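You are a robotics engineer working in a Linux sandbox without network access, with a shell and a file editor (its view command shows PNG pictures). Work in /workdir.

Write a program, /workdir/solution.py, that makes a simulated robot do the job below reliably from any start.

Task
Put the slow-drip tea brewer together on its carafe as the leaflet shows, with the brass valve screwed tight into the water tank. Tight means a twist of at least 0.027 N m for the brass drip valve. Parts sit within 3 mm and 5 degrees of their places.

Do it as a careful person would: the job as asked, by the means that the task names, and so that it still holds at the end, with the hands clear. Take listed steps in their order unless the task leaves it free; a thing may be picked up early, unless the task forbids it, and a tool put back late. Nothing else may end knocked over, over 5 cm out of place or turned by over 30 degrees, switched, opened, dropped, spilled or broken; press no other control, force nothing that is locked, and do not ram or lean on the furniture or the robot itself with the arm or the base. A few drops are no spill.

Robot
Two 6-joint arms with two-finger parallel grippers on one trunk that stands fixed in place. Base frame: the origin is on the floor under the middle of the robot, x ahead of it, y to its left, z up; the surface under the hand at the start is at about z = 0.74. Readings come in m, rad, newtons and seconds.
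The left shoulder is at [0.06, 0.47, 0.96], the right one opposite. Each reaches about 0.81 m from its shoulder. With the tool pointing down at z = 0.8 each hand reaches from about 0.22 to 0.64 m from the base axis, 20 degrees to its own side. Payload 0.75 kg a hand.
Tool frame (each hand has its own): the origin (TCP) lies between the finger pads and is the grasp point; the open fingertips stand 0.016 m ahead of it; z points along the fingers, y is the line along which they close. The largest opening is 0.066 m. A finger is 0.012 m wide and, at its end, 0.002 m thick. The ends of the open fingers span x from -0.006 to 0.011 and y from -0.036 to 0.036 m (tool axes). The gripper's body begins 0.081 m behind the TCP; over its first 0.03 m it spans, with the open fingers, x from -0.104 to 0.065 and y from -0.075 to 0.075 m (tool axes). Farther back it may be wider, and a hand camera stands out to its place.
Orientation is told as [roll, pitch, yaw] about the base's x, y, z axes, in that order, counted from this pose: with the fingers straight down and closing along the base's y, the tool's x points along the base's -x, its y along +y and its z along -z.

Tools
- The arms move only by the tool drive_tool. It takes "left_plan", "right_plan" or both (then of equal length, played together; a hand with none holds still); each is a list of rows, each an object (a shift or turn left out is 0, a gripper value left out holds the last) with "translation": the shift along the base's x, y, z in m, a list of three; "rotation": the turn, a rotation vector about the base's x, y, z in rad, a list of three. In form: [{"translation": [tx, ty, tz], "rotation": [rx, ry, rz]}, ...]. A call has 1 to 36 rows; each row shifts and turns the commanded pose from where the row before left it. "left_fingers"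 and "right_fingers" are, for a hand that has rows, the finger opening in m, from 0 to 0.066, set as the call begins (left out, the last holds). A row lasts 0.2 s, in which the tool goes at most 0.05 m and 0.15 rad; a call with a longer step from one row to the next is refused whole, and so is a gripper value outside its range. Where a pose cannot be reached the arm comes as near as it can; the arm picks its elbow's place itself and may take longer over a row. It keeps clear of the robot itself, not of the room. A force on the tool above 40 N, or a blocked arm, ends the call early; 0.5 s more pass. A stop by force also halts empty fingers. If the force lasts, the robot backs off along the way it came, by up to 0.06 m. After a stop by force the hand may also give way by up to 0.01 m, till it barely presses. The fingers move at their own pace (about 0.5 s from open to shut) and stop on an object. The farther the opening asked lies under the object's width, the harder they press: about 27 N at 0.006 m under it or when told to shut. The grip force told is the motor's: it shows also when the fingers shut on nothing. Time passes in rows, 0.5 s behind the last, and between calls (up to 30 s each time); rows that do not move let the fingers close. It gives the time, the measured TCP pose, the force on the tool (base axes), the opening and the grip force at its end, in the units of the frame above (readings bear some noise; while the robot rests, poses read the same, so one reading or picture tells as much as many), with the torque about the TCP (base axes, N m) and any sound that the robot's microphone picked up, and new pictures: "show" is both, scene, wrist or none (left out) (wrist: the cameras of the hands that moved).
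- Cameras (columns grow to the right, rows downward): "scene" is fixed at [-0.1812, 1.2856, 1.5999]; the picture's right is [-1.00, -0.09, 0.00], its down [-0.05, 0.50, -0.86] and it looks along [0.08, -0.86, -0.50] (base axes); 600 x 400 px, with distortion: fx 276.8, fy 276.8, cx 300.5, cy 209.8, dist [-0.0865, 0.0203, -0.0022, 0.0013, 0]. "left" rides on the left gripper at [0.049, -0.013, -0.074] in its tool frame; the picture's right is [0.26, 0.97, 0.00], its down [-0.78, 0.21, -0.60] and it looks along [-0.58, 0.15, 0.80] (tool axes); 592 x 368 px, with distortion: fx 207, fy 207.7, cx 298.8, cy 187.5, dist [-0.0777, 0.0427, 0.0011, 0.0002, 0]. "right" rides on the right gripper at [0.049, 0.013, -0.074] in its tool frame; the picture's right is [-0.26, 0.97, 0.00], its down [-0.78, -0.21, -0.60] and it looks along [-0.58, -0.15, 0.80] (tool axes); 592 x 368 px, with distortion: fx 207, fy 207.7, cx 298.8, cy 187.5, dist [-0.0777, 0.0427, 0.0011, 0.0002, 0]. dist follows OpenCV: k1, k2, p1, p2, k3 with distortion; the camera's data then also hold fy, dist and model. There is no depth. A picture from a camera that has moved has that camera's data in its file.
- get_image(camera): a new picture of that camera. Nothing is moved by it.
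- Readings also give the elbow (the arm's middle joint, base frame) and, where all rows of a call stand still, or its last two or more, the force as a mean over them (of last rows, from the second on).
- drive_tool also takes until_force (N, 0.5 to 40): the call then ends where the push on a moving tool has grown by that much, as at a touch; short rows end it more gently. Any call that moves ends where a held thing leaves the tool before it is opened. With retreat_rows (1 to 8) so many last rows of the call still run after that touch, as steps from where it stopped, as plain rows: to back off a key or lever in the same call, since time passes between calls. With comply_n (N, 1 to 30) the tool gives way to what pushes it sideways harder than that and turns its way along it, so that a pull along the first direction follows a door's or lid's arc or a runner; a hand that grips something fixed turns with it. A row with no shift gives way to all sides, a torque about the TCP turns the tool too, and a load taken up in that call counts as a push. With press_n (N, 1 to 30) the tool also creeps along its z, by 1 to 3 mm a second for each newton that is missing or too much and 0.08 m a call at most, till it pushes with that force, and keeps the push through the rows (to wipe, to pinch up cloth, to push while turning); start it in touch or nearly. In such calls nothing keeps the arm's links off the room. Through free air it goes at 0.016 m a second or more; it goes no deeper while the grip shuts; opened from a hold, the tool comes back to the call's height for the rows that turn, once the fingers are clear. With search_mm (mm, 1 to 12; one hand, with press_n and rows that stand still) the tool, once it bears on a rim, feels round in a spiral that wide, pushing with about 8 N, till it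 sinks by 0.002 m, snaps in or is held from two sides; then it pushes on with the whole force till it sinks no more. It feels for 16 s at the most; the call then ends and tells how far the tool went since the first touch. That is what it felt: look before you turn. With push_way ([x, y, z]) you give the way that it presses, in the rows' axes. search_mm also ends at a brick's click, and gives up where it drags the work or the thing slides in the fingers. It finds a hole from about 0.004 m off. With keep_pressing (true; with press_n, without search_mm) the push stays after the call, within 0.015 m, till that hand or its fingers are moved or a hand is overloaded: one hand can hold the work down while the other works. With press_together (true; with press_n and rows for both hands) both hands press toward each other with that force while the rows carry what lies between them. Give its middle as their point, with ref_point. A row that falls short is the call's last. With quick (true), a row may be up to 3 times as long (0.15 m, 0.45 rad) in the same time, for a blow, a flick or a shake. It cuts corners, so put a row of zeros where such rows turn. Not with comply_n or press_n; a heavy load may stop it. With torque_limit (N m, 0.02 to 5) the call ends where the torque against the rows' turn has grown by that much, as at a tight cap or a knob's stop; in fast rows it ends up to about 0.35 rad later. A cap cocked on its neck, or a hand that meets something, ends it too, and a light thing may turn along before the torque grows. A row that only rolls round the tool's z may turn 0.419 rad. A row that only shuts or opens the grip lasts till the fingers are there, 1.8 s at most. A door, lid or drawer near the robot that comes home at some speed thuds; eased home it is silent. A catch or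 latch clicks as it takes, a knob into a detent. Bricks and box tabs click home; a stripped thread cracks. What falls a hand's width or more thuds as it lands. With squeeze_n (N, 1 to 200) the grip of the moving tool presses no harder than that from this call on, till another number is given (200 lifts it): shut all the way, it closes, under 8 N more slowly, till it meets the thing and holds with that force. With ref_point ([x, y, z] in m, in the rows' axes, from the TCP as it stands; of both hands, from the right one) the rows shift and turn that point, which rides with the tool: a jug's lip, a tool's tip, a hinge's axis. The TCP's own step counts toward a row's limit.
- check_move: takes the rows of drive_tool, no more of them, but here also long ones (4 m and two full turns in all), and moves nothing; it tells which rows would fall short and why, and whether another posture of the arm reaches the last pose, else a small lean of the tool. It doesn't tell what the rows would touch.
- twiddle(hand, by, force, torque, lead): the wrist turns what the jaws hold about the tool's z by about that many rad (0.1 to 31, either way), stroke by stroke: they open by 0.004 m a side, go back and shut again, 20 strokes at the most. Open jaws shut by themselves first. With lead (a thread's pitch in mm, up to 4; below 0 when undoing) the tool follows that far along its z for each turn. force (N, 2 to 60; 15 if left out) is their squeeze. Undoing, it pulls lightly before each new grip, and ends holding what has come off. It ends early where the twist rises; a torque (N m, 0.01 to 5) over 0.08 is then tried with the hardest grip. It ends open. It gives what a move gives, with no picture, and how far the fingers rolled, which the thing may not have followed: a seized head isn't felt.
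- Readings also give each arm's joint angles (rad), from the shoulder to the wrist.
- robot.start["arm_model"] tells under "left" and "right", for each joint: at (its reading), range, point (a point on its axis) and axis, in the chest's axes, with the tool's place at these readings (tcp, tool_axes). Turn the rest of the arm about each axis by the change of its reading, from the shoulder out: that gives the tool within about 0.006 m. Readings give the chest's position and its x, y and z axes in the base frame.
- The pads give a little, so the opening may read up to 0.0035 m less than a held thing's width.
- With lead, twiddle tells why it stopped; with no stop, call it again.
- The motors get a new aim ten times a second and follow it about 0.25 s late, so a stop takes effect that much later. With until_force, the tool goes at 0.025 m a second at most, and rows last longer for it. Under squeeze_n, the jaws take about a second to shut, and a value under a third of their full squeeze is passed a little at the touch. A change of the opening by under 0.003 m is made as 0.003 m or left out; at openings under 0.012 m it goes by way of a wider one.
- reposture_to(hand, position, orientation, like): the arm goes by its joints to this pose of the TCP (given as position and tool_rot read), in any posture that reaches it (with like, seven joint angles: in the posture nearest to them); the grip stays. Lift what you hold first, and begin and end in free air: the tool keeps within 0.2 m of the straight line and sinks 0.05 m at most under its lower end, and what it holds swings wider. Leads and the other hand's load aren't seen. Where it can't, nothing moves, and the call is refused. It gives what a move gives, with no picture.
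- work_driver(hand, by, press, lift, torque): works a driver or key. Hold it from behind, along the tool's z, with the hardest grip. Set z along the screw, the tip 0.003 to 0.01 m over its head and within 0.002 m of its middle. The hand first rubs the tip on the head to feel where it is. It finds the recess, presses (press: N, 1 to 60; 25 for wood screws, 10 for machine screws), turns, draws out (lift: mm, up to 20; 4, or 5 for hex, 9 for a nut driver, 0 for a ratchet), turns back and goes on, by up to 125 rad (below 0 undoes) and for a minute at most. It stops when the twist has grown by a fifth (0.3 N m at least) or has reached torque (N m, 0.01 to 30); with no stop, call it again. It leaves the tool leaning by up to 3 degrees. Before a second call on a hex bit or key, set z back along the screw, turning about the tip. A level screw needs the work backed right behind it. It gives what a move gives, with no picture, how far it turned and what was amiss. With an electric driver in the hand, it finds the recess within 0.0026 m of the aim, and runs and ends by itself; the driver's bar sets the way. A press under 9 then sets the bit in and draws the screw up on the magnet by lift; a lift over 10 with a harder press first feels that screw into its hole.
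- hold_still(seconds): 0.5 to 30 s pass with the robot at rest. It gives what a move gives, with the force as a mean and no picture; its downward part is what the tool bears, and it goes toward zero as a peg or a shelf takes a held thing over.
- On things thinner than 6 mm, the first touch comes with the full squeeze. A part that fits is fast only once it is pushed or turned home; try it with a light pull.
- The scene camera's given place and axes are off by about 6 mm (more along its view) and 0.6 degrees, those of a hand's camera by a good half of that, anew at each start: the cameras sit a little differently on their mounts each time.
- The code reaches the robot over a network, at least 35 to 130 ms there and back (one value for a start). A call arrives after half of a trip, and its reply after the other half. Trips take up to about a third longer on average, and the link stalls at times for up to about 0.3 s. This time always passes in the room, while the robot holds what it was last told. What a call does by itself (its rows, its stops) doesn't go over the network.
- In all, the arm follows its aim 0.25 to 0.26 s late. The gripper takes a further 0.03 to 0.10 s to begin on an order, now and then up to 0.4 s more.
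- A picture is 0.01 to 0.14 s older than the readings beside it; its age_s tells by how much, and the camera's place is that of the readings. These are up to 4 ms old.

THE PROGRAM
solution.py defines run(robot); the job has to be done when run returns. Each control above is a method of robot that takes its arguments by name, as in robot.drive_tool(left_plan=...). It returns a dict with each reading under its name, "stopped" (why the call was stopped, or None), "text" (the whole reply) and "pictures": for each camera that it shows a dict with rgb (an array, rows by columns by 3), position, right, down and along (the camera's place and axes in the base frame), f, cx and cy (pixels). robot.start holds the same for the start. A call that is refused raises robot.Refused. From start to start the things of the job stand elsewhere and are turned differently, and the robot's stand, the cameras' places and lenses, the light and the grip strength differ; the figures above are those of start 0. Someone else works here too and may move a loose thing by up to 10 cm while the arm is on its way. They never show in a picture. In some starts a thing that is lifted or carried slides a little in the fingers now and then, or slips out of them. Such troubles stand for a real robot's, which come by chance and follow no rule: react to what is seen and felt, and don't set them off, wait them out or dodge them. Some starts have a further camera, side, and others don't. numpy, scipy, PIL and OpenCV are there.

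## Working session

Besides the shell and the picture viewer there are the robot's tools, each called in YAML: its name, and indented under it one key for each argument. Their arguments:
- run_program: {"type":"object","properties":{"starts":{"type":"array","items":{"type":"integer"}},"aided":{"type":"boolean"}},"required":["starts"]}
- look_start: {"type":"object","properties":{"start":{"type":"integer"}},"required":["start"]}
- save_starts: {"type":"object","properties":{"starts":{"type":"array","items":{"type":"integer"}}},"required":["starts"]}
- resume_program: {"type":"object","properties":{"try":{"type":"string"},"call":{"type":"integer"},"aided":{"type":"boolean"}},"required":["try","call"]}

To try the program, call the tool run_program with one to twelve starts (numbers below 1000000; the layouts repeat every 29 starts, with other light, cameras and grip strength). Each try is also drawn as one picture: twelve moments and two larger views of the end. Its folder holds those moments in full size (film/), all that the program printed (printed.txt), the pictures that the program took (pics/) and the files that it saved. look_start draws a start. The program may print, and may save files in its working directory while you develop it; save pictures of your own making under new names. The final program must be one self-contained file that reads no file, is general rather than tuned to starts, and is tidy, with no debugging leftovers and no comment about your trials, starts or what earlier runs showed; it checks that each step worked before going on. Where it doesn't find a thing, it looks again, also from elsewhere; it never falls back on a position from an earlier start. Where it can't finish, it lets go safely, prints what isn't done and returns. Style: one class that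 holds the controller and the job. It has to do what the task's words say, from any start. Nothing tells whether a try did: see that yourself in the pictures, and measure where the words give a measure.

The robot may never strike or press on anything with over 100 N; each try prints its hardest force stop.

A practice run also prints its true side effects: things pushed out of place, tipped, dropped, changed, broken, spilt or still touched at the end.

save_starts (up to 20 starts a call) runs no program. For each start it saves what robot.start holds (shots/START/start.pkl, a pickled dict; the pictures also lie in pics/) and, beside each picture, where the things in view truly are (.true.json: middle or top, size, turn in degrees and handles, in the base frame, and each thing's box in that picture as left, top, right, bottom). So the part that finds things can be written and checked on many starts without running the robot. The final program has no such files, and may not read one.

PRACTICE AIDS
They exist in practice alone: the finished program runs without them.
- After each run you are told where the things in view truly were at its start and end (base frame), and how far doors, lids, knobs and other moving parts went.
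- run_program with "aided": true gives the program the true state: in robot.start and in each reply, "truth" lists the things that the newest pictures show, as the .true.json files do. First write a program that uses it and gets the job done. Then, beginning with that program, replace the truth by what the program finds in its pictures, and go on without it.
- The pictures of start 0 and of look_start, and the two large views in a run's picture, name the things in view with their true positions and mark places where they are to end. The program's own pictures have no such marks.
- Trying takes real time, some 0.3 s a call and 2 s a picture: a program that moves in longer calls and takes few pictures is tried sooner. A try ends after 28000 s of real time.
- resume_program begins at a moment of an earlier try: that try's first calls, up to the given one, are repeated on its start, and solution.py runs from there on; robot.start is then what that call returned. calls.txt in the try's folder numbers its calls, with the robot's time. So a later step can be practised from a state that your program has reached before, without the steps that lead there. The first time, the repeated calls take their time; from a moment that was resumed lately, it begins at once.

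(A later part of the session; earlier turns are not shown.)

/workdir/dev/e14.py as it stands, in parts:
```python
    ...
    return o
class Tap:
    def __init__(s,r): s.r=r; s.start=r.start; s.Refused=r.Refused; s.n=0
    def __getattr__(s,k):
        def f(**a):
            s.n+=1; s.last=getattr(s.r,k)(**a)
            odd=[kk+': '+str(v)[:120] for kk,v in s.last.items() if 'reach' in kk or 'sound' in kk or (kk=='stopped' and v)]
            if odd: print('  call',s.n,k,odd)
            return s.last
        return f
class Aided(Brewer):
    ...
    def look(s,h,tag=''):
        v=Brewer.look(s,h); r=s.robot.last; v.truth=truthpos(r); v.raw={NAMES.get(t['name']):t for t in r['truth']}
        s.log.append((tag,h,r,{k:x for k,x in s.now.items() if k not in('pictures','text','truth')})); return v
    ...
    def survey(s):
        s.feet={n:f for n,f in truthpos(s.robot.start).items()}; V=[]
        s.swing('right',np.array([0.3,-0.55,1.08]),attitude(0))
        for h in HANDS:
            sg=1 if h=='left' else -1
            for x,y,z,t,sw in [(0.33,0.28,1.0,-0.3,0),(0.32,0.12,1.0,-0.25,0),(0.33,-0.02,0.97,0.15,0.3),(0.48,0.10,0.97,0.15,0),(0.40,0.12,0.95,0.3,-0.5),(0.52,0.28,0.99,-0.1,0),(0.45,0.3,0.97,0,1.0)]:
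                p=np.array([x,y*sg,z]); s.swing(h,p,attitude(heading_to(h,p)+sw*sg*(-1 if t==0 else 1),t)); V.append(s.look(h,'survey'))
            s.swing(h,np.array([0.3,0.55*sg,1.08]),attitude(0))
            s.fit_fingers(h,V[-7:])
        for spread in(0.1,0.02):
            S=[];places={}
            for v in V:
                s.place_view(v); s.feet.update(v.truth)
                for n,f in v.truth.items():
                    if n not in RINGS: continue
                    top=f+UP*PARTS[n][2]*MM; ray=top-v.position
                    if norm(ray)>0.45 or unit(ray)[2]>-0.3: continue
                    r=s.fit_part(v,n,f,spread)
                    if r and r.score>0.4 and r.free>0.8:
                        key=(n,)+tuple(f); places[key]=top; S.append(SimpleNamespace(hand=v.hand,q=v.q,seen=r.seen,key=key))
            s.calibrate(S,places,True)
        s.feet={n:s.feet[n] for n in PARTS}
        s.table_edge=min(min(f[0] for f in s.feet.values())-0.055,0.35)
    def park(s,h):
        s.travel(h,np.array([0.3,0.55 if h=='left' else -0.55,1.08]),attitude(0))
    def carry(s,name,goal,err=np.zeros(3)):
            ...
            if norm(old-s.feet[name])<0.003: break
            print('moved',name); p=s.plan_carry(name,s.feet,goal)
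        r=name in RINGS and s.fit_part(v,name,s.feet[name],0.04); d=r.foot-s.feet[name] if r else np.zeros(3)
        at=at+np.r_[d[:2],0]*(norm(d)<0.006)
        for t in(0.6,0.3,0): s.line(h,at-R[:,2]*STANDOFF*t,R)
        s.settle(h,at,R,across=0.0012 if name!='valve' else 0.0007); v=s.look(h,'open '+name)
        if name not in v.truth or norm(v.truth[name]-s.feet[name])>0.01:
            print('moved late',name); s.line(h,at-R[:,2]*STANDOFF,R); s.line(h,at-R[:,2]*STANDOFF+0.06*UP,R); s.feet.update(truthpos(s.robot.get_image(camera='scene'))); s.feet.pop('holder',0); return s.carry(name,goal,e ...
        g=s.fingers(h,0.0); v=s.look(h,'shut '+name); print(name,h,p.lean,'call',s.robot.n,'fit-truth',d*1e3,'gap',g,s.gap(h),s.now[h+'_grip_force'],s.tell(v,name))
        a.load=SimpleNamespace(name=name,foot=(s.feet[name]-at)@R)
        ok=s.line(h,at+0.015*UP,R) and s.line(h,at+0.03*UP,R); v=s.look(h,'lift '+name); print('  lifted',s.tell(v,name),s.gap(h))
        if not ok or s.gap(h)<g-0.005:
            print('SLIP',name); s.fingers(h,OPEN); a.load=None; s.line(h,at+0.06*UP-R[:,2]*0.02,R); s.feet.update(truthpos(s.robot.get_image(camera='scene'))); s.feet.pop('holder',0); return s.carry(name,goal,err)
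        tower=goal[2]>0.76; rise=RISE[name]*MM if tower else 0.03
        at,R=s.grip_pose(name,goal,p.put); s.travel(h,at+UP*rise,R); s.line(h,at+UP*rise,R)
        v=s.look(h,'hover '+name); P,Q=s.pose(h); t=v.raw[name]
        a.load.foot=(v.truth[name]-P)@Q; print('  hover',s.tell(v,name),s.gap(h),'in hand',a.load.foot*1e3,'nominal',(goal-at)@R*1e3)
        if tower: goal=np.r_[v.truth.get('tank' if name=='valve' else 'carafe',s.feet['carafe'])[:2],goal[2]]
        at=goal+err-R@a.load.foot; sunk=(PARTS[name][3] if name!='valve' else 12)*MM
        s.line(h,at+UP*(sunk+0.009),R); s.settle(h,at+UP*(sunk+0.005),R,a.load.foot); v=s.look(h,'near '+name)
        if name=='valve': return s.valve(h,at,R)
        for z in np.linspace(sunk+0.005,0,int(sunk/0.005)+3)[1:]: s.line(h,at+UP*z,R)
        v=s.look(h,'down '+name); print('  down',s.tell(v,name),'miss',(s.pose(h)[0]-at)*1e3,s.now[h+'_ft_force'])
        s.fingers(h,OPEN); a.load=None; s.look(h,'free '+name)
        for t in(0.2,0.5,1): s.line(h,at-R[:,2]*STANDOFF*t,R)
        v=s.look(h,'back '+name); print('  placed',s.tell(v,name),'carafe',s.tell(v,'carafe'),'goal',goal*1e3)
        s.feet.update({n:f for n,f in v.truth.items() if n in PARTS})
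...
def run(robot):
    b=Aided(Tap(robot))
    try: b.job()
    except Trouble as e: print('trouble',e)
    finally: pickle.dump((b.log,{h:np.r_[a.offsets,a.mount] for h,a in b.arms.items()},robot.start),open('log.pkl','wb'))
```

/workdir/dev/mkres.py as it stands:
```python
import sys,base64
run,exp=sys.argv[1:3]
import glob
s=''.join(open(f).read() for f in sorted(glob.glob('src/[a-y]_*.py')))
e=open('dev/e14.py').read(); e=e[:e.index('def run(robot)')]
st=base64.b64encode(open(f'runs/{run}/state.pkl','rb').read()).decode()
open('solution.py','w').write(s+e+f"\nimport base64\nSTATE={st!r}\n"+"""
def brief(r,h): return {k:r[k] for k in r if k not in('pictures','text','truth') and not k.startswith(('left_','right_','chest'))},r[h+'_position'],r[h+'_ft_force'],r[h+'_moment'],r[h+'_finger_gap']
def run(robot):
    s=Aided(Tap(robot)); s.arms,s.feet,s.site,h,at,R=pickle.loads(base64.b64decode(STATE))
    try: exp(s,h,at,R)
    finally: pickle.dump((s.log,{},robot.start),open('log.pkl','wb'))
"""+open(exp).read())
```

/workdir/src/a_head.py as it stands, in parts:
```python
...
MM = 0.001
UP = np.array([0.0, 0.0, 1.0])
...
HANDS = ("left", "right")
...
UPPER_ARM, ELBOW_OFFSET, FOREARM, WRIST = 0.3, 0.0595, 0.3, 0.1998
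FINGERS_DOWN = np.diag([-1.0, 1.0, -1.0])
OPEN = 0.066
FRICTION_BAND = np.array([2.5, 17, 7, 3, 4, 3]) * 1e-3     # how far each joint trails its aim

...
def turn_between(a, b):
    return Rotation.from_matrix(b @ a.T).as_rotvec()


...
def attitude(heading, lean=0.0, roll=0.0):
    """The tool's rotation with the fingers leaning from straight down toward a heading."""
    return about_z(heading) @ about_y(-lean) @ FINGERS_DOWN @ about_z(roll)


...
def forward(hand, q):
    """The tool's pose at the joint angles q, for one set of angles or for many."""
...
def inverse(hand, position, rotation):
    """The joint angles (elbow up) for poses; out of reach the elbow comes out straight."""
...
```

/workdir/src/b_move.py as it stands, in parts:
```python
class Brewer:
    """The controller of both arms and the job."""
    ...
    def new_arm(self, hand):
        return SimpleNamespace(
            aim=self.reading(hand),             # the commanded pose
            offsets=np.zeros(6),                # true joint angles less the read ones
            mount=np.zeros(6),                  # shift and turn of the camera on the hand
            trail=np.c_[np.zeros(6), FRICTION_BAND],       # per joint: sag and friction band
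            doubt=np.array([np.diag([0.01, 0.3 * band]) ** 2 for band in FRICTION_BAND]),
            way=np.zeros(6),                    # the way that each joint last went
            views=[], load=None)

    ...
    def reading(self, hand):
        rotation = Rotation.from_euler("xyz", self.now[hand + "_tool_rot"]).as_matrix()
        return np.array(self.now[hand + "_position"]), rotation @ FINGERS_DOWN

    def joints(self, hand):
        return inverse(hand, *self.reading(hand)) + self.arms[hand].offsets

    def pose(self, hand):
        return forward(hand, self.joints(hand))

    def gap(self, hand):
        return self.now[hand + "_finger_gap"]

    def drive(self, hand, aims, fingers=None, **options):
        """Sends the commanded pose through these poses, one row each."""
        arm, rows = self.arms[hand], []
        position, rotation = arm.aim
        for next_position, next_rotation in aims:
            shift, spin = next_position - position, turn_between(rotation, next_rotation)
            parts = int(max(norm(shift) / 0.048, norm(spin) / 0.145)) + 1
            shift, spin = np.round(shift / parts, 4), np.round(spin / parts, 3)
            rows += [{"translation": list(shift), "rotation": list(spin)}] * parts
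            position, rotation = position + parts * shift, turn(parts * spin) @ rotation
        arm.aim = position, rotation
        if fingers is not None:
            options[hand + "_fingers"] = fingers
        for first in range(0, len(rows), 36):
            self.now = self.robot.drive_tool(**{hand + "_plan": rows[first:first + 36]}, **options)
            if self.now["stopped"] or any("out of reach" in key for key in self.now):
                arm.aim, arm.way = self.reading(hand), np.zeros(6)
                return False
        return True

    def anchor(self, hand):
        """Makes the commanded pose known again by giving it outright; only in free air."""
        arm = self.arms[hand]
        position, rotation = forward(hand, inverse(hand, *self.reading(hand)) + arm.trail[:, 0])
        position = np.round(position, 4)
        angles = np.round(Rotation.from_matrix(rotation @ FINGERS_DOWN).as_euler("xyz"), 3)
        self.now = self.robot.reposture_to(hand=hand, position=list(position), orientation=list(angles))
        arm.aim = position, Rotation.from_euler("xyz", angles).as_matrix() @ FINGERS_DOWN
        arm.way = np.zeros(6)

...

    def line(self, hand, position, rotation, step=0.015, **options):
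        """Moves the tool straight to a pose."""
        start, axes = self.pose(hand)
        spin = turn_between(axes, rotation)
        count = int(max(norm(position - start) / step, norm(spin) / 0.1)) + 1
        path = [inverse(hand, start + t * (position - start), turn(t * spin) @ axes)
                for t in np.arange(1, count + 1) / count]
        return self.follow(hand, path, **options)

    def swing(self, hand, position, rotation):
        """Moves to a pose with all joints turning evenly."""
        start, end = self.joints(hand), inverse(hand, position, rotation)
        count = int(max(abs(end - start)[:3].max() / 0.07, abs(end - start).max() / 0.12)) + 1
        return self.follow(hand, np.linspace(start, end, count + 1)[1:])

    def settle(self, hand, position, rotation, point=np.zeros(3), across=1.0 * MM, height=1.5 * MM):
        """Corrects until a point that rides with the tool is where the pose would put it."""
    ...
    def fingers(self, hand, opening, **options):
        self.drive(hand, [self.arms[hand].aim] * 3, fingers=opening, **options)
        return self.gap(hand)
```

```bash
cd /workdir && python - <<'E'
s=open('src/b_move.py').read()
old=s[s.index("            trail=np.c_"):s.index("            way=np.zeros(6),  ")]
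s=s.replace(old,"""            trail=np.zeros((6, 2)),             # per joint: sag and friction beyond the usual
            doubt=np.array([np.diag([0.003, 0.15 * band]) ** 2 for band in FRICTION_BAND]),
""")
old=s[s.index("    def anchor(self"):s.index("    def line(self")]
new='''    def trail(self, hand, q):
        """How far the joints' aims must lead them at q: (sag, friction band)."""
        reach = ELBOW_OFFSET * np.cos(q[1]) + UPPER_ARM * np.sin(q[1]) + FOREARM * np.sin(q[1] + q[2])
        sag = np.array([0, 2 - 56 * reach, -7, 0, -5.3 * np.sin(q[1] + q[2] + q[4]), 0]) * 1e-3
        band = FRICTION_BAND * [1, 0.4 + 1.5 * reach, 1, 1, 1, 1]
        return np.array([sag, band]) + self.arms[hand].trail.T

    def anchor(self, hand):
        """Makes the commanded pose known by giving it outright; only in free air."""
        arm, q = self.arms[hand], inverse(hand, *self.reading(hand))
        position, rotation = forward(hand, q + self.trail(hand, q)[0])
        position = np.round(position, 4)
        angles = np.round(Rotation.from_matrix(rotation @ FINGERS_DOWN).as_euler("xyz"), 3)
        self.now = self.robot.reposture_to(hand=hand, position=list(position), orientation=list(angles))
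        arm.aim = position, Rotation.from_euler("xyz", angles).as_matrix() @ FINGERS_DOWN
        arm.way, arm.anchored = np.zeros(6), True

    def follow(self, hand, path, learn=True, **options):
        """Leads the joints along a path, aiming ahead of each by its sag and friction."""
        arm, aims = self.arms[hand], []
        start = last = self.joints(hand)
        run = np.zeros(6)
        for q in path:
            sag, band = self.trail(hand, q)
            way = np.where(abs(q - last) > 0.001, np.sign(q - last), arm.way)
            if (abs(way - arm.way) * band).max() > 0.012 and not aims:
                aims.append(last + sag + (arm.way + 0.75 * (way - arm.way)) * band)
            run = np.where(way == arm.way, run, 0) + abs(q - last)
            aims.append(q + sag + way * band)
            arm.way, last = way, q
        done = self.drive(hand, [forward(hand, q - arm.offsets) for q in aims], **options)
        if done and learn:
            self.learn_trail(arm, last - self.joints(hand), run, norm((last - start)[:3]))
        return done

    def learn_trail(self, arm, missed, run, travel):
        """One Kalman step per joint on its sag and its friction band."""
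        for j in np.flatnonzero(run > 0.001):
            arm.doubt[j] += np.diag([0.0005 + 0.004 * min(travel, 1), 0.0002]) ** 2
            weights = np.array([1.0, arm.way[j]])
            gain = arm.doubt[j] @ weights / (weights @ arm.doubt[j] @ weights + 0.0035 ** 2)
            arm.trail[j] += gain * np.clip(missed[j], -0.008, 0.008)
            arm.doubt[j] -= np.outer(gain, weights @ arm.doubt[j])

'''
s=s.replace(old,new).replace("views=[], load=None)","anchored=False, views=[], load=None)").replace("arm.aim, arm.way = self.reading(hand), np.zeros(6)","arm.aim, arm.way, arm.anchored = self.reading(hand), np.zeros(6), False")
open('src/b_move.py','w').write(s)
s=open('src/a_head.py').read()
s=s.replace("[2.5, 17, 7, 3, 4, 3]","[2.7, 19, 7.7, 2.1, 3.3, 2.3]")
open('src/a_head.py','w').write(s)
s=open('dev/e14.py').read()
s=s.replace("        s.swing('right',np.array([0.3,-0.55,1.08]),attitude(0))\n        for h in HANDS:","        for h in HANDS: s.anchor(h)\n        s.swing('right',np.array([0.3,-0.55,1.08]),attitude(0))\n        for h in HANDS:")
s=s.replace("s.line(h,at+0.06*UP-R[:,2]*0.02,R);","s.line(h,at+0.06*UP-R[:,2]*0.02,R); s.anchor(h);")
s=s.replace("""    def park(s,h):""","""    errs=[]
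    def line(s,h,p,R,**k):
        d=norm(p-s.pose(h)[0]); r=Brewer.line(s,h,p,R,**k); s.errs.append(np.r_[d,s.pose(h)[0]-p]); return r
    def park(s,h):""")
s=s.replace("    finally: pickle","    finally: print('errs',np.array(b.errs).std(0)*1e3,np.percentile(abs(np.array(b.errs)),95,0)*1e3,[a.trail.T*1e3 for a in b.arms.values()]); pickle")
s=s.replace("print(name,h,p.lean,'call'","say(name,h,p.lean,'call'").replace("print('  lifted'","say('  lifted'").replace("print('  hover'","say('  hover'").replace("print('  down'","say('  down'").replace("print('  placed'","say('  placed'")
s=s.replace("class Tap:","def say(*a): print(*a,file=open('say.txt','a'))\nclass Tap:")
open('dev/e14.py','w').write(s)
E
cat src/[a-y]_*.py dev/e14.py > solution.py
```

```text
(no output)
```

run_program:
  starts: [1,2]
  aided: true

```text
start 1: the program ran to its end; ended at 364 s after 332 calls; force stops 0; side effects: none; picture: runs/026_start1/film.png
truly, at the start (base frame, m): glass carafe middle [0.467, 0.003, 0.784], turned -154.0 degrees; black collar middle [0.329, 0.117, 0.753], turned 15.0 degrees; short glass chamber middle [0.554, -0.357, 0.769], turned -103.0 degrees; steel flower basket middle [0.326, -0.142, 0.763], turned 138.0 degrees; copper shower plate middle [0.458, -0.24, 0.75], turned 141.0 degrees; blue-striped water tank middle [0.587, -0.19, 0.775], turned 87.0 degrees; bamboo lid middle [0.547, 0.181, 0.749], turned -65.0 degrees; brass drip valve middle [0.387, 0.248, 0.803], turned -110.0 degrees; bamboo valve holder middle [0.387, 0.248, 0.751], turned -110.0 degrees; leaflet middle [0.768, 0.006, 0.873], turned -92.0 degrees
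truly, at the end (base frame, m): glass carafe middle [0.325, 0.07, 0.784], turned -160.0 degrees; black collar middle [0.34, 0.076, 0.831], turned 13.0 degrees; short glass chamber middle [0.34, 0.076, 0.861], turned -58.0 degrees; steel flower basket middle [0.339, 0.076, 0.881], turned 149.0 degrees; copper shower plate middle [0.338, 0.075, 0.907], turned 175.0 degrees; blue-striped water tank middle [0.338, 0.076, 0.943], turned 122.0 degrees; bamboo lid middle [0.547, 0.181, 0.749], turned -65.0 degrees; brass drip valve middle [0.387, 0.248, 0.803], turned -110.0 degrees; bamboo valve holder middle [0.387, 0.248, 0.751], turned -110.0 degrees; pink-capped rose tube middle [0.184, 0.831, 0.798], turned 20.0 degrees; blue-capped pea flower tube middle [0.128, 0.831, 0.798], turned -25.0 degrees
site [342.1  75.5]
moved chamber
valve pick at call 332
trouble 
errs [7.2 0.8 0.7 1.9] [22.9  1.7  1.5  4.3] [array([[ 1. , -0.4,  3.2, -3. , -4.1, -0.9],
       [ 0.4,  1.2,  1.8,  0.3,  2.5,  1.1]]), array([[ 0.6, -2.4,  0.2,  1.3, -2.1, -2.5],
       [ 0.4,  1.5, -0.7,  0.4, -0.3,  1.3]])]

start 2: the program ran to its end; ended at 410 s after 374 calls; force stops 0; side effects: none; picture: runs/026_start2/film.png
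truly, at the start (base frame, m): glass carafe middle [0.451, -0.157, 0.784], turned 41.0 degrees; black collar middle [0.485, 0.119, 0.753], turned -68.0 degrees; short glass chamber middle [0.401, -0.029, 0.769], turned -32.0 degrees; steel flower basket middle [0.605, 0.124, 0.763], turned -62.0 degrees; copper shower plate middle [0.407, -0.286, 0.75], turned 55.0 degrees; blue-striped water tank middle [0.664, -0.266, 0.775], turned 92.0 degrees; bamboo lid middle [0.548, 0.343, 0.749], turned 4.0 degrees; brass drip valve middle [0.559, 0.24, 0.803], turned -97.0 degrees; bamboo valve holder middle [0.559, 0.24, 0.751], turned -97.0 degrees
truly, at the end (base frame, m): glass carafe middle [0.427, 0.151, 0.784], turned 37.0 degrees; black collar middle [0.414, 0.14, 0.831], turned -70.0 degrees; short glass chamber middle [0.413, 0.14, 0.861], turned -17.0 degrees; steel flower basket middle [0.413, 0.14, 0.881], turned -38.0 degrees; copper shower plate middle [0.444, -0.144, 0.751], turned 61.0 degrees; blue-striped water tank middle [0.413, 0.142, 0.929], turned 160.0 degrees; bamboo lid middle [0.548, 0.343, 0.749], turned 4.0 degrees; brass drip valve middle [0.559, 0.24, 0.803], turned -97.0 degrees; bamboo valve holder middle [0.559, 0.24, 0.751], turned -97.0 degrees; pink-capped rose tube middle [0.234, 0.831, 0.798], turned 20.0 degrees; blue-capped pea flower tube middle [0.178, 0.831, 0.798], turned -25.0 degrees; yellow-capped chamomile tube middle [0.122, 0.831, 0.798], turned -7.0 degrees
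site [414.9 139.4]
  call 305 drive_tool ['stopped: stopped in row 6 (left hand): the held thing left the tool; the commanded pose is now the measured one']
valve pick at call 374
trouble 
errs [34.9  1.3  1.1  5.6] [22.9  3.3  2.1 16.4] [array([[ -3.5,  -1.4,  27.8,  11.4, -28.3,  12.5],
       [  0.1,   1.6,   3.2,   0.9,   0.6,   1.4]]), array([[  6.8,   1.7, -15.4,  -8.3,   3.6,  10. ],
       [ -0.3,   1.8,  -0.7,  -0.6,  -0.8,   0.6]])]
```

```bash
cd /workdir && python - <<'E'
s=open('src/b_move.py').read()
s=s.replace("""                arm.aim, arm.way, arm.anchored = self.reading(hand), np.zeros(6), False
""","""                for side, each in self.arms.items():
                    each.aim, each.way, each.anchored = self.reading(side), np.zeros(6), False
""").replace("position=list(position), orientation=list(angles))","position=list(position), orientation=list(angles),\n                                           like=list(self.now[hand + \"_joint angles\"]))")
open('src/b_move.py','w').write(s)
E
cat > dev/x5.py <<'E'
def exp(s,h,goal,R):
    s.go=1
    def valve(h,at,R):
        a=s.arms[h]; print('near',s.robot.n,'q',s.joints(h))
        def tell(tag):
            v=s.look(h,'in valve'); t=v.raw['valve']; k=v.raw['tank']; print(tag,s.robot.n,(s.pose(h)[0]-at)*1e3,'M',s.now[h+'_moment'][2],'q6 %.3f %.3f'%(inverse(h,*s.reading(h))[5],inverse(h,*a.aim)[5]),'V',t['centre'],t['tilt'],'T',k['centre'],k['yaw'],k['tilt'],'rel',(k['yaw']-t['yaw'])%360,s.gap(h))
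        def roll(by,step=0.14,**o):
            q=inverse(h,*a.aim); n=int(abs(by)/step)+1
            return s.drive(h,[forward(h,q+[0,0,0,0,0,by*i/n]) for i in range(1,n+1)],**o)
        s.line(h,at+UP*0.008,R); tell('z8')
        s.line(h,at+UP*0.003,R); tell('z3')
        pickle.dump((s.arms,s.feet,s.site,h,at,R),open('state.pkl','wb'))
        for k in range(2):
            roll(1.2,press_n=5,torque_limit=0.08); tell('roll')
        for r in range(2):
            s.fingers(h,0.026); roll(-2.4-s.joints(h)[5]); tell('back'); s.fingers(h,0.0); tell('shut')
            for k in range(4):
                roll(1.2,press_n=5,torque_limit=0.08); tell('roll')
    s.valve=valve; s.carry('valve',goal)
E
python dev/mkres.py 026_start1 dev/x5.py
```

```text
(no output)
```

resume_program:
  try: "026_start1"
  call: 332
  aided: true

```text
start 1: the program ran to its end; ended at 468 s after 81 calls; force stops 0; side effects: db valve is still touched; picture: runs/027_start1/film.png
truly, at the start (base frame, m): glass carafe middle [0.467, 0.003, 0.784], turned -154.0 degrees; black collar middle [0.329, 0.117, 0.753], turned 15.0 degrees; short glass chamber middle [0.554, -0.357, 0.769], turned -103.0 degrees; steel flower basket middle [0.326, -0.142, 0.763], turned 138.0 degrees; copper shower plate middle [0.458, -0.24, 0.75], turned 141.0 degrees; blue-striped water tank middle [0.587, -0.19, 0.775], turned 87.0 degrees; bamboo lid middle [0.547, 0.181, 0.749], turned -65.0 degrees; brass drip valve middle [0.387, 0.248, 0.803], turned -110.0 degrees; bamboo valve holder middle [0.387, 0.248, 0.751], turned -110.0 degrees; leaflet middle [0.768, 0.006, 0.873], turned -92.0 degrees
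truly, at the end (base frame, m): glass carafe middle [0.325, 0.07, 0.784], turned -160.0 degrees; black collar middle [0.34, 0.075, 0.831], turned 12.0 degrees; short glass chamber middle [0.341, 0.074, 0.861], turned -59.0 degrees; steel flower basket middle [0.341, 0.073, 0.881], turned 146.0 degrees; copper shower plate middle [0.341, 0.072, 0.908], turned 170.0 degrees; blue-striped water tank middle [0.341, 0.071, 0.943], turned 116.0 degrees; bamboo lid middle [0.547, 0.181, 0.749], turned -65.0 degrees; brass drip valve middle [0.341, 0.071, 0.964], turned -92.0 degrees; bamboo valve holder middle [0.387, 0.248, 0.751], turned -110.0 degrees
near 31 q [-1.   0.5  1.   0.   1.7 -0. ]
z8 34 [ 0.3 -0.5  9.4] M 0.02 q6 0.004 -0.001 V [0.339, 0.075, 0.972] 0 T [0.338, 0.076, 0.943] 122.0 0 rel 253.0 0.0144
z3 37 [ 0.1 -0.4  4.5] M -0.02 q6 0.004 -0.001 V [0.338, 0.075, 0.967] 1 T [0.338, 0.076, 0.943] 122.0 1 rel 253.0 0.0144
roll 40 [-1.6 -1.2  3.5] M 0.07 q6 1.192 1.198 V [0.34, 0.074, 0.966] 0 T [0.34, 0.074, 0.943] 120.0 0 rel 318.0 0.0144
roll 43 [-0.3 -0.6  3. ] M 0.06 q6 2.394 2.398 V [0.343, 0.072, 0.966] 0 T [0.342, 0.072, 0.943] 118.0 0 rel 26.0 0.0146
back 47 [-2.  -0.  -4.4] M 0.0 q6 -2.381 -2.385 V [0.341, 0.073, 0.966] 0 T [0.341, 0.073, 0.943] 118.0 0 rel 26.0 0.0256
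shut 50 [-1.8  0.1 -4.5] M 0.05 q6 -2.380 -2.385 V [0.339, 0.073, 0.966] 1 T [0.339, 0.073, 0.943] 118.0 1 rel 26.0 0.0144
roll 53 [-0.3 -0.4 -5.6] M 0.03 q6 -1.185 -1.186 V [0.34, 0.072, 0.966] 0 T [0.34, 0.072, 0.943] 117.0 0 rel 91.0 0.0144
roll 56 [-0.2 -0.6 -6.4] M 0.01 q6 0.013 0.014 V [0.34, 0.072, 0.965] 0 T [0.34, 0.072, 0.943] 117.0 0 rel 159.0 0.0144
roll 59 [ 0.9 -0.9 -7.2] M 0.09 q6 1.214 1.214 V [0.341, 0.071, 0.965] 0 T [0.341, 0.072, 0.943] 116.0 0 rel 226.0 0.0144
roll 62 [ 0.9 -0.9 -7.6] M 0.04 q6 2.410 2.414 V [0.341, 0.072, 0.965] 0 T [0.341, 0.072, 0.943] 116.0 0 rel 295.0 0.0144
back 66 [ -1.4   0.4 -19.4] M -0.03 q6 -2.380 -2.384 V [0.341, 0.072, 0.965] 0 T [0.341, 0.072, 0.943] 116.0 0 rel 295.0 0.0264
shut 69 [ -1.4   0.3 -19.6] M 0.01 q6 -2.380 -2.384 V [0.339, 0.072, 0.965] 1 T [0.34, 0.072, 0.943] 116.0 1 rel 295.0 0.0108
roll 72 [  1.1  -1.  -20.8] M 0.03 q6 -1.192 -1.184 V [0.34, 0.072, 0.965] 0 T [0.34, 0.072, 0.943] 116.0 0 rel 2.0 0.0106
roll 75 [  0.9  -2.1 -21.9] M 0.04 q6 0.014 0.015 V [0.34, 0.072, 0.964] 0 T [0.34, 0.072, 0.943] 116.0 0 rel 71.0 0.0104
roll 78 [ -0.1  -2.4 -23.7] M 0.06 q6 1.211 1.215 V [0.34, 0.072, 0.964] 0 T [0.34, 0.072, 0.943] 116.0 0 rel 139.0 0.0104
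roll 81 [  0.1  -2.3 -25.3] M 0.04 q6 2.412 2.415 V [0.341, 0.071, 0.964] 1 T [0.341, 0.071, 0.943] 116.0 0 rel 208.0 0.01
```

```bash
cd /workdir && cat runs/027_start1/printed.txt | head -8| cut -c1-220
```

```text
near 31 q [-1.   0.5  1.   0.   1.7 -0. ]
z8 34 [ 0.3 -0.5  9.4] M 0.02 q6 0.004 -0.001 V [0.339, 0.075, 0.972] 0 T [0.338, 0.076, 0.943] 122.0 0 rel 253.0 0.0144
z3 37 [ 0.1 -0.4  4.5] M -0.02 q6 0.004 -0.001 V [0.338, 0.075, 0.967] 1 T [0.338, 0.076, 0.943] 122.0 1 rel 253.0 0.0144
roll 40 [-1.6 -1.2  3.5] M 0.07 q6 1.192 1.198 V [0.34, 0.074, 0.966] 0 T [0.34, 0.074, 0.943] 120.0 0 rel 318.0 0.0144
roll 43 [-0.3 -0.6  3. ] M 0.06 q6 2.394 2.398 V [0.343, 0.072, 0.966] 0 T [0.342, 0.072, 0.943] 118.0 0 rel 26.0 0.0146
back 47 [-2.  -0.  -4.4] M 0.0 q6 -2.381 -2.385 V [0.341, 0.073, 0.966] 0 T [0.341, 0.073, 0.943] 118.0 0 rel 26.0 0.0256
shut 50 [-1.8  0.1 -4.5] M 0.05 q6 -2.380 -2.385 V [0.339, 0.073, 0.966] 1 T [0.339, 0.073, 0.943] 118.0 1 rel 26.0 0.0144
roll 53 [-0.3 -0.4 -5.6] M 0.03 q6 -1.185 -1.186 V [0.34, 0.072, 0.966] 0 T [0.34, 0.072, 0.943] 117.0 0 rel 91.0 0.0144
```

```bash
cd /workdir && cat > dev/x6.py <<'E'
def exp(s,h,at,R):
    a=s.arms[h]
    def tell(tag):
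        v=s.look(h,'in valve'); t=v.raw['valve']; k=v.raw['tank']; print(tag,s.robot.n,(s.pose(h)[0]-at)*1e3,'M',s.now[h+'_moment'][2],'q6 %.3f %.3f'%(inverse(h,*s.reading(h))[5],inverse(h,*a.aim)[5]),'V',t['centre'],t['tilt'],'T',k['centre'],k['yaw'],k['tilt'],'rel',(k['yaw']-t['yaw'])%360,s.gap(h))
        q=inverse(h,*s.reading(h)); P,Q=forward(h,q); J=np.array([np.r_[forward(h,q+1e-5*e)[0]-P,turn_between(Q,forward(h,q+1e-5*e)[1])]/1e-5 for e in np.eye(6)])
        K.append((J@np.r_[s.now[h+'_ft_force'],s.now[h+'_moment']],inverse(h,*a.aim)-q))
    def roll(by,step=0.14,**o):
        q=inverse(h,*a.aim); n=int(abs(by)/step)+1
        return s.drive(h,[forward(h,q+[0,0,0,0,0,by*i/n]) for i in range(1,n+1)],**o)
    def down(z): s.drive(h,[(a.aim[0]-UP*z*MM,a.aim[1])])
    K=[]
    down(5); tell('press')
    roll(2.4,torque_limit=0.06); tell('roll')
    for r in range(4):
        down(-4); s.fingers(h,0.026); roll(-2.4-s.joints(h)[5]); tell('back'); s.fingers(h,0.0); down(5)
        for k in range(2):
            ok=roll(2.4,torque_limit=0.06); tell('roll')
            if not ok: break
        if not ok: break
    for lim in (0.1,0.2,0.5):
        down(3); roll(0.5,step=0.03,torque_limit=lim); tell('tighten %s'%lim)
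    K=np.array(K); print([np.round(np.polyfit(K[:,1,j],K[:,0,j],1),2).tolist() for j in range(6)])
E
python dev/mkres.py 027_start1 dev/x6.py
```

```text
(no output)
```

resume_program:
  try: "027_start1"
  call: 369
  aided: true

```text
start 1: the program ran to its end; ended at 538 s after 70 calls; force stops 0; side effects: db valve is still touched; picture: runs/028_start1/film.png
truly, at the start (base frame, m): glass carafe middle [0.467, 0.003, 0.784], turned -154.0 degrees; black collar middle [0.329, 0.117, 0.753], turned 15.0 degrees; short glass chamber middle [0.554, -0.357, 0.769], turned -103.0 degrees; steel flower basket middle [0.326, -0.142, 0.763], turned 138.0 degrees; copper shower plate middle [0.458, -0.24, 0.75], turned 141.0 degrees; blue-striped water tank middle [0.587, -0.19, 0.775], turned 87.0 degrees; bamboo lid middle [0.547, 0.181, 0.749], turned -65.0 degrees; brass drip valve middle [0.387, 0.248, 0.803], turned -110.0 degrees; bamboo valve holder middle [0.387, 0.248, 0.751], turned -110.0 degrees; leaflet middle [0.768, 0.006, 0.873], turned -92.0 degrees
truly, at the end (base frame, m): glass carafe middle [0.325, 0.07, 0.784], turned -161.0 degrees; black collar middle [0.339, 0.074, 0.835], turned 9.0 degrees; short glass chamber middle [0.335, 0.071, 0.865], turned -66.0 degrees; steel flower basket middle [0.331, 0.069, 0.884], turned 129.0 degrees; copper shower plate middle [0.326, 0.067, 0.91], turned 149.0 degrees; blue-striped water tank middle [0.321, 0.063, 0.945], turned -54.0 degrees; bamboo lid middle [0.547, 0.181, 0.749], turned -65.0 degrees; brass drip valve middle [0.318, 0.062, 0.965], turned 54.0 degrees; bamboo valve holder middle [0.387, 0.248, 0.751], turned -110.0 degrees
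press 3 [-0.4 -0.4  4.1] M 0.0 q6 0.003 -0.002 V [0.338, 0.075, 0.967] 0 T [0.338, 0.075, 0.943] 123.0 0 rel 254.0 0.0144
roll 6 [-2.2  0.8  3.8] M 0.04 q6 2.396 2.398 V [0.342, 0.073, 0.966] 1 T [0.342, 0.072, 0.943] 111.0 1 rel 19.0 0.0144
back 11 [-1.9  0.4  9.7] M -0.02 q6 -2.385 -2.389 V [0.341, 0.073, 0.966] 0 T [0.341, 0.073, 0.943] 110.0 0 rel 18.0 0.0264
roll 16 [-2.5  1.3  9. ] M 0.02 q6 0.012 0.012 V [0.338, 0.074, 0.966] 1 T [0.338, 0.074, 0.944] 102.0 1 rel 145.0 0.0144
roll 19 [-2.   1.2  8.1] M 0.02 q6 2.407 2.412 V [0.339, 0.073, 0.965] 1 T [0.339, 0.073, 0.943] 44.0 1 rel 223.0 0.0144
back 24 [-2.2  1.  13. ] M -0.02 q6 -2.386 -2.389 V [0.339, 0.074, 0.965] 0 T [0.339, 0.074, 0.943] 44.0 0 rel 223.0 0.0264
roll 29 [-1.8  0.6 12.1] M 0.04 q6 0.010 0.010 V [0.338, 0.073, 0.965] 0 T [0.338, 0.074, 0.943] 43.0 0 rel 356.0 0.0144
roll 32 [-2.3  0.8 11.4] M 0.05 q6 2.407 2.410 V [0.338, 0.073, 0.964] 0 T [0.339, 0.073, 0.943] 42.0 0 rel 131.0 0.0144
back 37 [-2.1  0.8 13.5] M -0.08 q6 -2.384 -2.386 V [0.338, 0.074, 0.964] 0 T [0.338, 0.074, 0.943] 42.0 0 rel 131.0 0.0264
roll 42 [-1.6  0.6 12.2] M 0.07 q6 0.009 0.013 V [0.339, 0.073, 0.963] 0 T [0.339, 0.073, 0.943] 32.0 0 rel 253.0 0.0144
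roll 45 [-2.   1.3 11.9] M 0.02 q6 2.407 2.413 V [0.337, 0.074, 0.963] 0 T [0.338, 0.074, 0.943] -104.0 0 rel 253.0 0.0144
back 50 [-2.9  1.1 13.7] M -0.06 q6 -2.384 -2.388 V [0.338, 0.075, 0.963] 0 T [0.338, 0.075, 0.943] -104.0 0 rel 252.0 0.0264
roll 55 [-2.   0.7 12.4] M 0.04 q6 0.006 0.011 V [0.339, 0.072, 0.963] 0 T [0.339, 0.072, 0.943] 124.0 0 rel 252.0 0.0144
roll 58 [-2.1  0.8 11.9] M 0.03 q6 2.408 2.411 V [0.337, 0.074, 0.964] 0 T [0.337, 0.074, 0.943] -13.0 0 rel 252.0 0.0144
tighten 0.1 62 [-1.9 -0.1 11.8] M 0.1 q6 2.903 2.911 V [0.338, 0.073, 0.963] 0 T [0.338, 0.073, 0.943] -41.0 0 rel 252.0 0.0144
tighten 0.2 66 [-10.2  -5.6  11.8] M 0.08 q6 3.055 -2.872 V [0.332, 0.069, 0.964] 3 T [0.333, 0.07, 0.944] -51.0 3 rel 253.0 0.0144
tighten 0.5 70 [-30.7 -15.5  10.8] M 0.05 q6 3.054 -2.372 V [0.318, 0.062, 0.965] 10 T [0.321, 0.063, 0.945] -54.0 10 rel 252.0 0.0146
[[2.4, 0.06], [-141.75, -3.72], [118.37, -1.32], [-7.32, 0.04], [-55.85, -0.46], [0.01, -0.02]]
```

```bash
cd /workdir && cat runs/028_start1/printed.txt | head -6| cut -c1-220
```

```text
press 3 [-0.4 -0.4  4.1] M 0.0 q6 0.003 -0.002 V [0.338, 0.075, 0.967] 0 T [0.338, 0.075, 0.943] 123.0 0 rel 254.0 0.0144
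roll 6 [-2.2  0.8  3.8] M 0.04 q6 2.396 2.398 V [0.342, 0.073, 0.966] 1 T [0.342, 0.072, 0.943] 111.0 1 rel 19.0 0.0144
back 11 [-1.9  0.4  9.7] M -0.02 q6 -2.385 -2.389 V [0.341, 0.073, 0.966] 0 T [0.341, 0.073, 0.943] 110.0 0 rel 18.0 0.0264
roll 16 [-2.5  1.3  9. ] M 0.02 q6 0.012 0.012 V [0.338, 0.074, 0.966] 1 T [0.338, 0.074, 0.944] 102.0 1 rel 145.0 0.0144
roll 19 [-2.   1.2  8.1] M 0.02 q6 2.407 2.412 V [0.339, 0.073, 0.965] 1 T [0.339, 0.073, 0.943] 44.0 1 rel 223.0 0.0144
back 24 [-2.2  1.  13. ] M -0.02 q6 -2.386 -2.389 V [0.339, 0.074, 0.965] 0 T [0.339, 0.074, 0.943] 44.0 0 rel 223.0 0.0264
```

```bash
cd /workdir && cat > dev/x7.py <<'E'
def exp(s,h,at,R):
    a=s.arms[h]
    def tell(tag):
        v=s.look(h,'in valve'); t=v.raw['valve']; k=v.raw['tank']; print(tag,s.robot.n,(s.pose(h)[0]-at)*1e3,'F',s.now[h+'_ft_force'][2],'M',s.now[h+'_moment'][2],'q6 %.3f %.3f'%(inverse(h,*s.reading(h))[5],inverse(h,*a.aim)[5]),'V',t['centre'],t['tilt'],'T',k['centre'],k['yaw'],k['tilt'],'rel',(k['yaw']-t['yaw'])%360,s.gap(h))
    def roll(to,step=0.14,**o):
        q=inverse(h,*a.aim); by=to-q[5]; n=int(abs(by)/step)+1
        return s.drive(h,[forward(h,q+[0,0,0,0,0,by*i/n]) for i in range(1,n+1)],**o)
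    def bear(F):
        q=inverse(h,*s.reading(h)); sag,band=s.trail(h,q); lever=np.array([forward(h,q)[0][2]-forward(h,q+1e-4*e)[0][2] for e in np.eye(6)])/1e-4
        aim=q+sag+np.array([0,1,1,0,0,0])*(band*(F>0)+F*lever/130); q0=inverse(h,*a.aim)
        s.drive(h,[forward(h,x) for x in np.linspace(q0,aim,4)[1:]]); a.way=np.zeros(6)
    bear(8); tell('press')
    roll(2.4,torque_limit=0.06); tell('roll')
    for r in range(4):
        bear(0); s.fingers(h,0.026); roll(-2.4); tell('back'); s.fingers(h,0.0); bear(8)
        ok=roll(2.4,torque_limit=0.06); tell('roll')
        if not ok: break
    bear(0); s.fingers(h,0.026); roll(-2.4); tell('back'); s.fingers(h,0.0)
    for lim,F in ((0.04,8),(0.06,8),(0.1,8),(0.15,12),(0.25,20),(0.5,25)):
        bear(F); roll(s.joints(h)[5]+0.6,step=0.03,torque_limit=lim); tell('tighten %s'%lim)
E
python dev/mkres.py 027_start1 dev/x7.py
```

```text
(no output)
```

resume_program:
  try: "027_start1"
  call: 369
  aided: true

```text
start 1: the program ran to its end; ended at 536 s after 66 calls; force stops 1, the hardest at 40 N; side effects: db valve is still touched; db tank is still touched; picture: runs/029_start1/film.png
truly, at the start (base frame, m): glass carafe middle [0.467, 0.003, 0.784], turned -154.0 degrees; black collar middle [0.329, 0.117, 0.753], turned 15.0 degrees; short glass chamber middle [0.554, -0.357, 0.769], turned -103.0 degrees; steel flower basket middle [0.326, -0.142, 0.763], turned 138.0 degrees; copper shower plate middle [0.458, -0.24, 0.75], turned 141.0 degrees; blue-striped water tank middle [0.587, -0.19, 0.775], turned 87.0 degrees; bamboo lid middle [0.547, 0.181, 0.749], turned -65.0 degrees; brass drip valve middle [0.387, 0.248, 0.803], turned -110.0 degrees; bamboo valve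 holder middle [0.387, 0.248, 0.751], turned -110.0 degrees; leaflet middle [0.768, 0.006, 0.873], turned -92.0 degrees
truly, at the end (base frame, m): glass carafe middle [0.31, 0.099, 0.784], turned 165.0 degrees; black collar middle [0.326, 0.096, 0.831], turned -26.0 degrees; short glass chamber middle [0.327, 0.097, 0.861], turned -103.0 degrees; steel flower basket middle [0.328, 0.098, 0.881], turned 29.0 degrees; copper shower plate middle [0.328, 0.098, 0.908], turned 50.0 degrees; blue-striped water tank middle [0.33, 0.098, 0.944], turned -51.0 degrees; bamboo lid middle [0.547, 0.181, 0.749], turned -65.0 degrees; brass drip valve middle [0.33, 0.098, 0.964], turned 56.0 degrees; bamboo valve holder middle [0.387, 0.248, 0.751], turned -110.0 degrees
0 0 rel 252.0 0.0144
roll 6 [-2.7  1.5 -4.8] F 20.0 M 0.07 q6 2.393 2.400 V [0.339, 0.074, 0.966] 1 T [0.339, 0.075, 0.943] 122.0 1 rel 29.0 0.0144
back 11 [-1.8  0.9 -3.7] F 0.0 M 0.02 q6 -2.392 -2.400 V [0.339, 0.075, 0.966] 0 T [0.339, 0.075, 0.943] 122.0 0 rel 29.0 0.0264
roll 16 [ -1.9   3.6 -10.1] F 16.3 M 0.03 q6 2.401 2.400 V [0.338, 0.076, 0.965] 0 T [0.338, 0.076, 0.943] 122.0 0 rel 299.0 0.0144
back 21 [-1.6  3.4 -9.9] F 4.9 M -0.04 q6 -2.397 -2.400 V [0.338, 0.076, 0.965] 0 T [0.338, 0.076, 0.943] 122.0 0 rel 299.0 0.0264
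roll 26 [ -3.4   4.7 -22.9] F 12.9 M 0.08 q6 2.399 2.400 V [0.337, 0.077, 0.964] 0 T [0.337, 0.077, 0.943] 122.0 0 rel 209.0 0.0102
back 31 [ -3.7   5.2 -21.9] F -3.7 M -0.06 q6 -2.394 -2.400 V [0.337, 0.077, 0.964] 0 T [0.337, 0.077, 0.943] 122.0 0 rel 209.0 0.0262
  call 34 drive_tool ['stopped: stopped in row 21 (left hand): the torque grew by the amount asked; the commanded pose is now the measured one']
roll 36 [ -3.6   9.6 -35.8] F 0.2 M -0.01 q6 0.272 0.276 V [0.337, 0.082, 0.964] 2 T [0.336, 0.082, 0.944] 25.0 1 rel 252.0 0.0048
back 41 [ -4.    9.8 -18.8] F -4.8 M -0.04 q6 -2.405 -2.400 V [0.336, 0.082, 0.963] 0 T [0.336, 0.082, 0.943] 26.0 0 rel 253.0 0.0258
  call 44 drive_tool ['stopped: stopped in row 4 (left hand): the torque grew by the amount asked; the commanded pose is now the measured one']
tighten 0.04 46 [ -5.6  11.5 -19.2] F 6.6 M 0.0 q6 -2.354 -2.351 V [0.335, 0.083, 0.964] 0 T [0.335, 0.083, 0.943] 22.0 0 rel 253.0 0.0114
  call 48 drive_tool ['stopped: stopped in row 6 (left hand): the torque grew by the amount asked; the commanded pose is now the measured one']
tighten 0.06 50 [ -7.1  12.9 -22.2] F 2.2 M -0.05 q6 -2.228 -2.228 V [0.333, 0.084, 0.964] 1 T [0.333, 0.084, 0.943] 16.0 1 rel 253.0 0.0106
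tighten 0.1 54 [ -8.   15.1 -22.5] F 15.2 M 0.12 q6 -1.646 -1.640 V [0.331, 0.087, 0.964] 2 T [0.33, 0.087, 0.944] -15.0 2 rel 252.0 0.0108
tighten 0.15 58 [-11.2  16.4 -27.6] F 9.8 M 0.11 q6 -1.066 -1.061 V [0.326, 0.09, 0.966] 6 T [0.325, 0.091, 0.945] -31.0 6 rel 253.0 0.0086
tighten 0.25 62 [-15.1  25.6 -50.2] F 9.7 M 0.07 q6 -0.484 -0.473 V [0.332, 0.094, 0.964] 2 T [0.331, 0.095, 0.944] -48.0 2 rel 253.0 0.0012
  call 64 drive_tool ['stopped: stopped in row 4 (left hand): the force on the tool passed its limit at 40 N (the readings are from after the stop); the']
tighten 0.5 66 [-18.6  30.4 -49.4] F 0.9 M -0.05 q6 -0.440 -0.440 V [0.33, 0.098, 0.964] 2 T [0.33, 0.098, 0.944] -51.0 2 rel 253.0 0.0006
```

```bash
cd /workdir && cat runs/029_start1/printed.txt | head -9| cut -c1-220
```

```text
press 3 [-1.   1.1  0.5] F 21.7 M -0.01 q6 0.004 0.002 V [0.337, 0.076, 0.966] 0 T [0.337, 0.076, 0.943] 122.0 0 rel 252.0 0.0144
roll 6 [-2.7  1.5 -4.8] F 20.0 M 0.07 q6 2.393 2.400 V [0.339, 0.074, 0.966] 1 T [0.339, 0.075, 0.943] 122.0 1 rel 29.0 0.0144
back 11 [-1.8  0.9 -3.7] F 0.0 M 0.02 q6 -2.392 -2.400 V [0.339, 0.075, 0.966] 0 T [0.339, 0.075, 0.943] 122.0 0 rel 29.0 0.0264
roll 16 [ -1.9   3.6 -10.1] F 16.3 M 0.03 q6 2.401 2.400 V [0.338, 0.076, 0.965] 0 T [0.338, 0.076, 0.943] 122.0 0 rel 299.0 0.0144
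back 21 [-1.6  3.4 -9.9] F 4.9 M -0.04 q6 -2.397 -2.400 V [0.338, 0.076, 0.965] 0 T [0.338, 0.076, 0.943] 122.0 0 rel 299.0 0.0264
roll 26 [ -3.4   4.7 -22.9] F 12.9 M 0.08 q6 2.399 2.400 V [0.337, 0.077, 0.964] 0 T [0.337, 0.077, 0.943] 122.0 0 rel 209.0 0.0102
back 31 [ -3.7   5.2 -21.9] F -3.7 M -0.06 q6 -2.394 -2.400 V [0.337, 0.077, 0.964] 0 T [0.337, 0.077, 0.943] 122.0 0 rel 209.0 0.0262
  call 34 drive_tool ['stopped: stopped in row 21 (left hand): the torque grew by the amount asked; the commanded pose is now the measured one']
roll 36 [ -3.6   9.6 -35.8] F 0.2 M -0.01 q6 0.272 0.276 V [0.337, 0.082, 0.964] 2 T [0.336, 0.082, 0.944] 25.0 1 rel 252.0 0.0048
```

```bash
cd /workdir && cat > dev/x8.py <<'E'
def exp(s,h,at,R):
    a=s.arms[h]
    def tell(tag):
        v=s.look(h,'in valve'); t=v.raw['valve']; k=v.raw['tank']; print(tag,(s.pose(h)[0]-at)*1e3,'F',s.now[h+'_ft_force'][2],'V-T',(v.truth['valve']-v.truth['tank'])*1e3,t['tilt'],'T',k['centre'],k['tilt']); return v
    for e in [(1.5,0),(0,2),(-2.5,0),(0,-3),(3.5,0),(0,4.5),(-5.5,0)]:
        p=s.pose(h)[0]; s.line(h,np.r_[p[:2],at[2]+0.022],R); v=s.look(h,'x')
        p=s.pose(h)[0]; p[:2]+=(v.truth['tank']-v.truth['valve'])[:2]+np.array(e)*MM; p[2]=at[2]+0.018; s.line(h,p,R); s.settle(h,p,R,across=0.0005); tell('above %s'%(e,))
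        p[2]=at[2]-0.002; s.line(h,p,R,step=0.003,learn=False); tell('  down')
E
python dev/mkres.py 027_start1 dev/x8.py
```

```text
(no output)
```

resume_program:
  try: "027_start1"
  call: 369
  aided: true

```text
start 1: the program ran to its end; ended at 484 s after 89 calls; force stops 0; side effects: db valve is still touched; picture: runs/030_start1/film.png
truly, at the start (base frame, m): glass carafe middle [0.467, 0.003, 0.784], turned -154.0 degrees; black collar middle [0.329, 0.117, 0.753], turned 15.0 degrees; short glass chamber middle [0.554, -0.357, 0.769], turned -103.0 degrees; steel flower basket middle [0.326, -0.142, 0.763], turned 138.0 degrees; copper shower plate middle [0.458, -0.24, 0.75], turned 141.0 degrees; blue-striped water tank middle [0.587, -0.19, 0.775], turned 87.0 degrees; bamboo lid middle [0.547, 0.181, 0.749], turned -65.0 degrees; brass drip valve middle [0.387, 0.248, 0.803], turned -110.0 degrees; bamboo valve holder middle [0.387, 0.248, 0.751], turned -110.0 degrees; leaflet middle [0.768, 0.006, 0.873], turned -92.0 degrees
truly, at the end (base frame, m): glass carafe middle [0.325, 0.07, 0.784], turned -160.0 degrees; black collar middle [0.34, 0.077, 0.831], turned 13.0 degrees; short glass chamber middle [0.34, 0.078, 0.861], turned -59.0 degrees; steel flower basket middle [0.34, 0.079, 0.881], turned 148.0 degrees; copper shower plate middle [0.339, 0.079, 0.907], turned 174.0 degrees; blue-striped water tank middle [0.324, 0.097, 0.954], turned 123.0 degrees; bamboo lid middle [0.547, 0.181, 0.749], turned -65.0 degrees; brass drip valve middle [0.326, 0.095, 0.977], turned -130.0 degrees; bamboo valve holder middle [0.387, 0.248, 0.751], turned -110.0 degrees
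above (1.5, 0) [ 1.  -0.  16.8] F 5.2 V-T [ 0. -1.  7.] 1 T [0.339, 0.077, 0.956] 1
  down [1.5 0.3 4. ] F 3.5 V-T [1. 0. 7.] 0 T [0.339, 0.076, 0.943] 0
above (0, 2) [ 2.9  3.7 17.5] F 5.8 V-T [1. 0. 7.] 1 T [0.34, 0.08, 0.956] 1
  down [2.  5.2 4.2] F 7.2 V-T [0. 0. 7.] 0 T [0.34, 0.081, 0.943] 0
above (-2.5, 0) [-0.7  8.5 21.1] F -9.8 V-T [0. 0. 7.] 1 T [0.337, 0.085, 0.96] 1
  down [-1.   7.7 13.5] F 13.3 V-T [0. 0. 7.] 1 T [0.337, 0.084, 0.953] 2
above (0, -3) [-2.8  4.9 17.7] F 5.5 V-T [ 1. -1.  8.] 4 T [0.333, 0.084, 0.957] 4
  down [-3.3  5.2 13.5] F 13.6 V-T [ 1. -1.  8.] 3 T [0.333, 0.083, 0.953] 3
above (3.5, 0) [-2.1  5.8 17.6] F 5.4 V-T [ 2. -2.  9.] 5 T [0.332, 0.086, 0.957] 5
  down [-2.8  6.4 13.2] F 13.6 V-T [ 1. -1.  8.] 4 T [0.332, 0.085, 0.953] 4
above (0, 4.5) [-6.2 14.2 18.9] F 5.4 V-T [ 1. -2.  9.] 6 T [0.328, 0.095, 0.958] 6
  down [-5.6 14.  13.8] F 13.1 V-T [ 2. -1.  9.] 5 T [0.329, 0.093, 0.953] 5
above (-5.5, 0) [-10.8  16.7  21.4] F -8.8 V-T [ 2. -2.  9.] 7 T [0.323, 0.098, 0.961] 7
  down [-10.2  16.8  13.9] F 13.6 V-T [ 2. -2.  8.] 5 T [0.324, 0.097, 0.954] 5
```

```bash
cd /workdir && cat > dev/x9.py <<'E'
def exp(s,h,goal,R):
    s.go=1
    def valve(h,at,R):
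        pickle.dump((s.arms,s.feet,s.site,h,at,R),open('state.pkl','wb')); print('near',s.robot.n)
        def tell(tag):
            v=s.look(h,'in valve'); t=v.raw['valve']; k=v.raw['tank']; print(tag,(s.pose(h)[0]-at)*1e3,'F',s.now[h+'_ft_force'][2],'V-T',(v.truth['valve']-v.truth['tank'])*1e3,t['tilt'],'T',k['centre'],k['tilt']); return v
        for e in [(-6,0),(0,5),(4,0),(0,-3.3),(-2.6,0),(0,2),(1.5,0)]:
            p=s.pose(h)[0]; s.line(h,np.r_[p[:2],at[2]+0.022],R); v=s.look(h,'x')
            p=s.pose(h)[0]; p[:2]+=(v.truth['tank']-v.truth['valve'])[:2]+np.array(e)*MM; p[2]=at[2]+0.018; s.line(h,p,R); s.settle(h,p,R,across=0.0005); tell('above %s'%(e,))
            p[2]=at[2]-0.001; s.line(h,p,R,step=0.003,learn=False); v=tell('  down')
            if (v.truth['valve']-v.truth['tank'])[2]<0.0075: break
    s.valve=valve; s.carry('valve',goal)
E
python dev/mkres.py 026_start1 dev/x9.py
```

```text
(no output)
```

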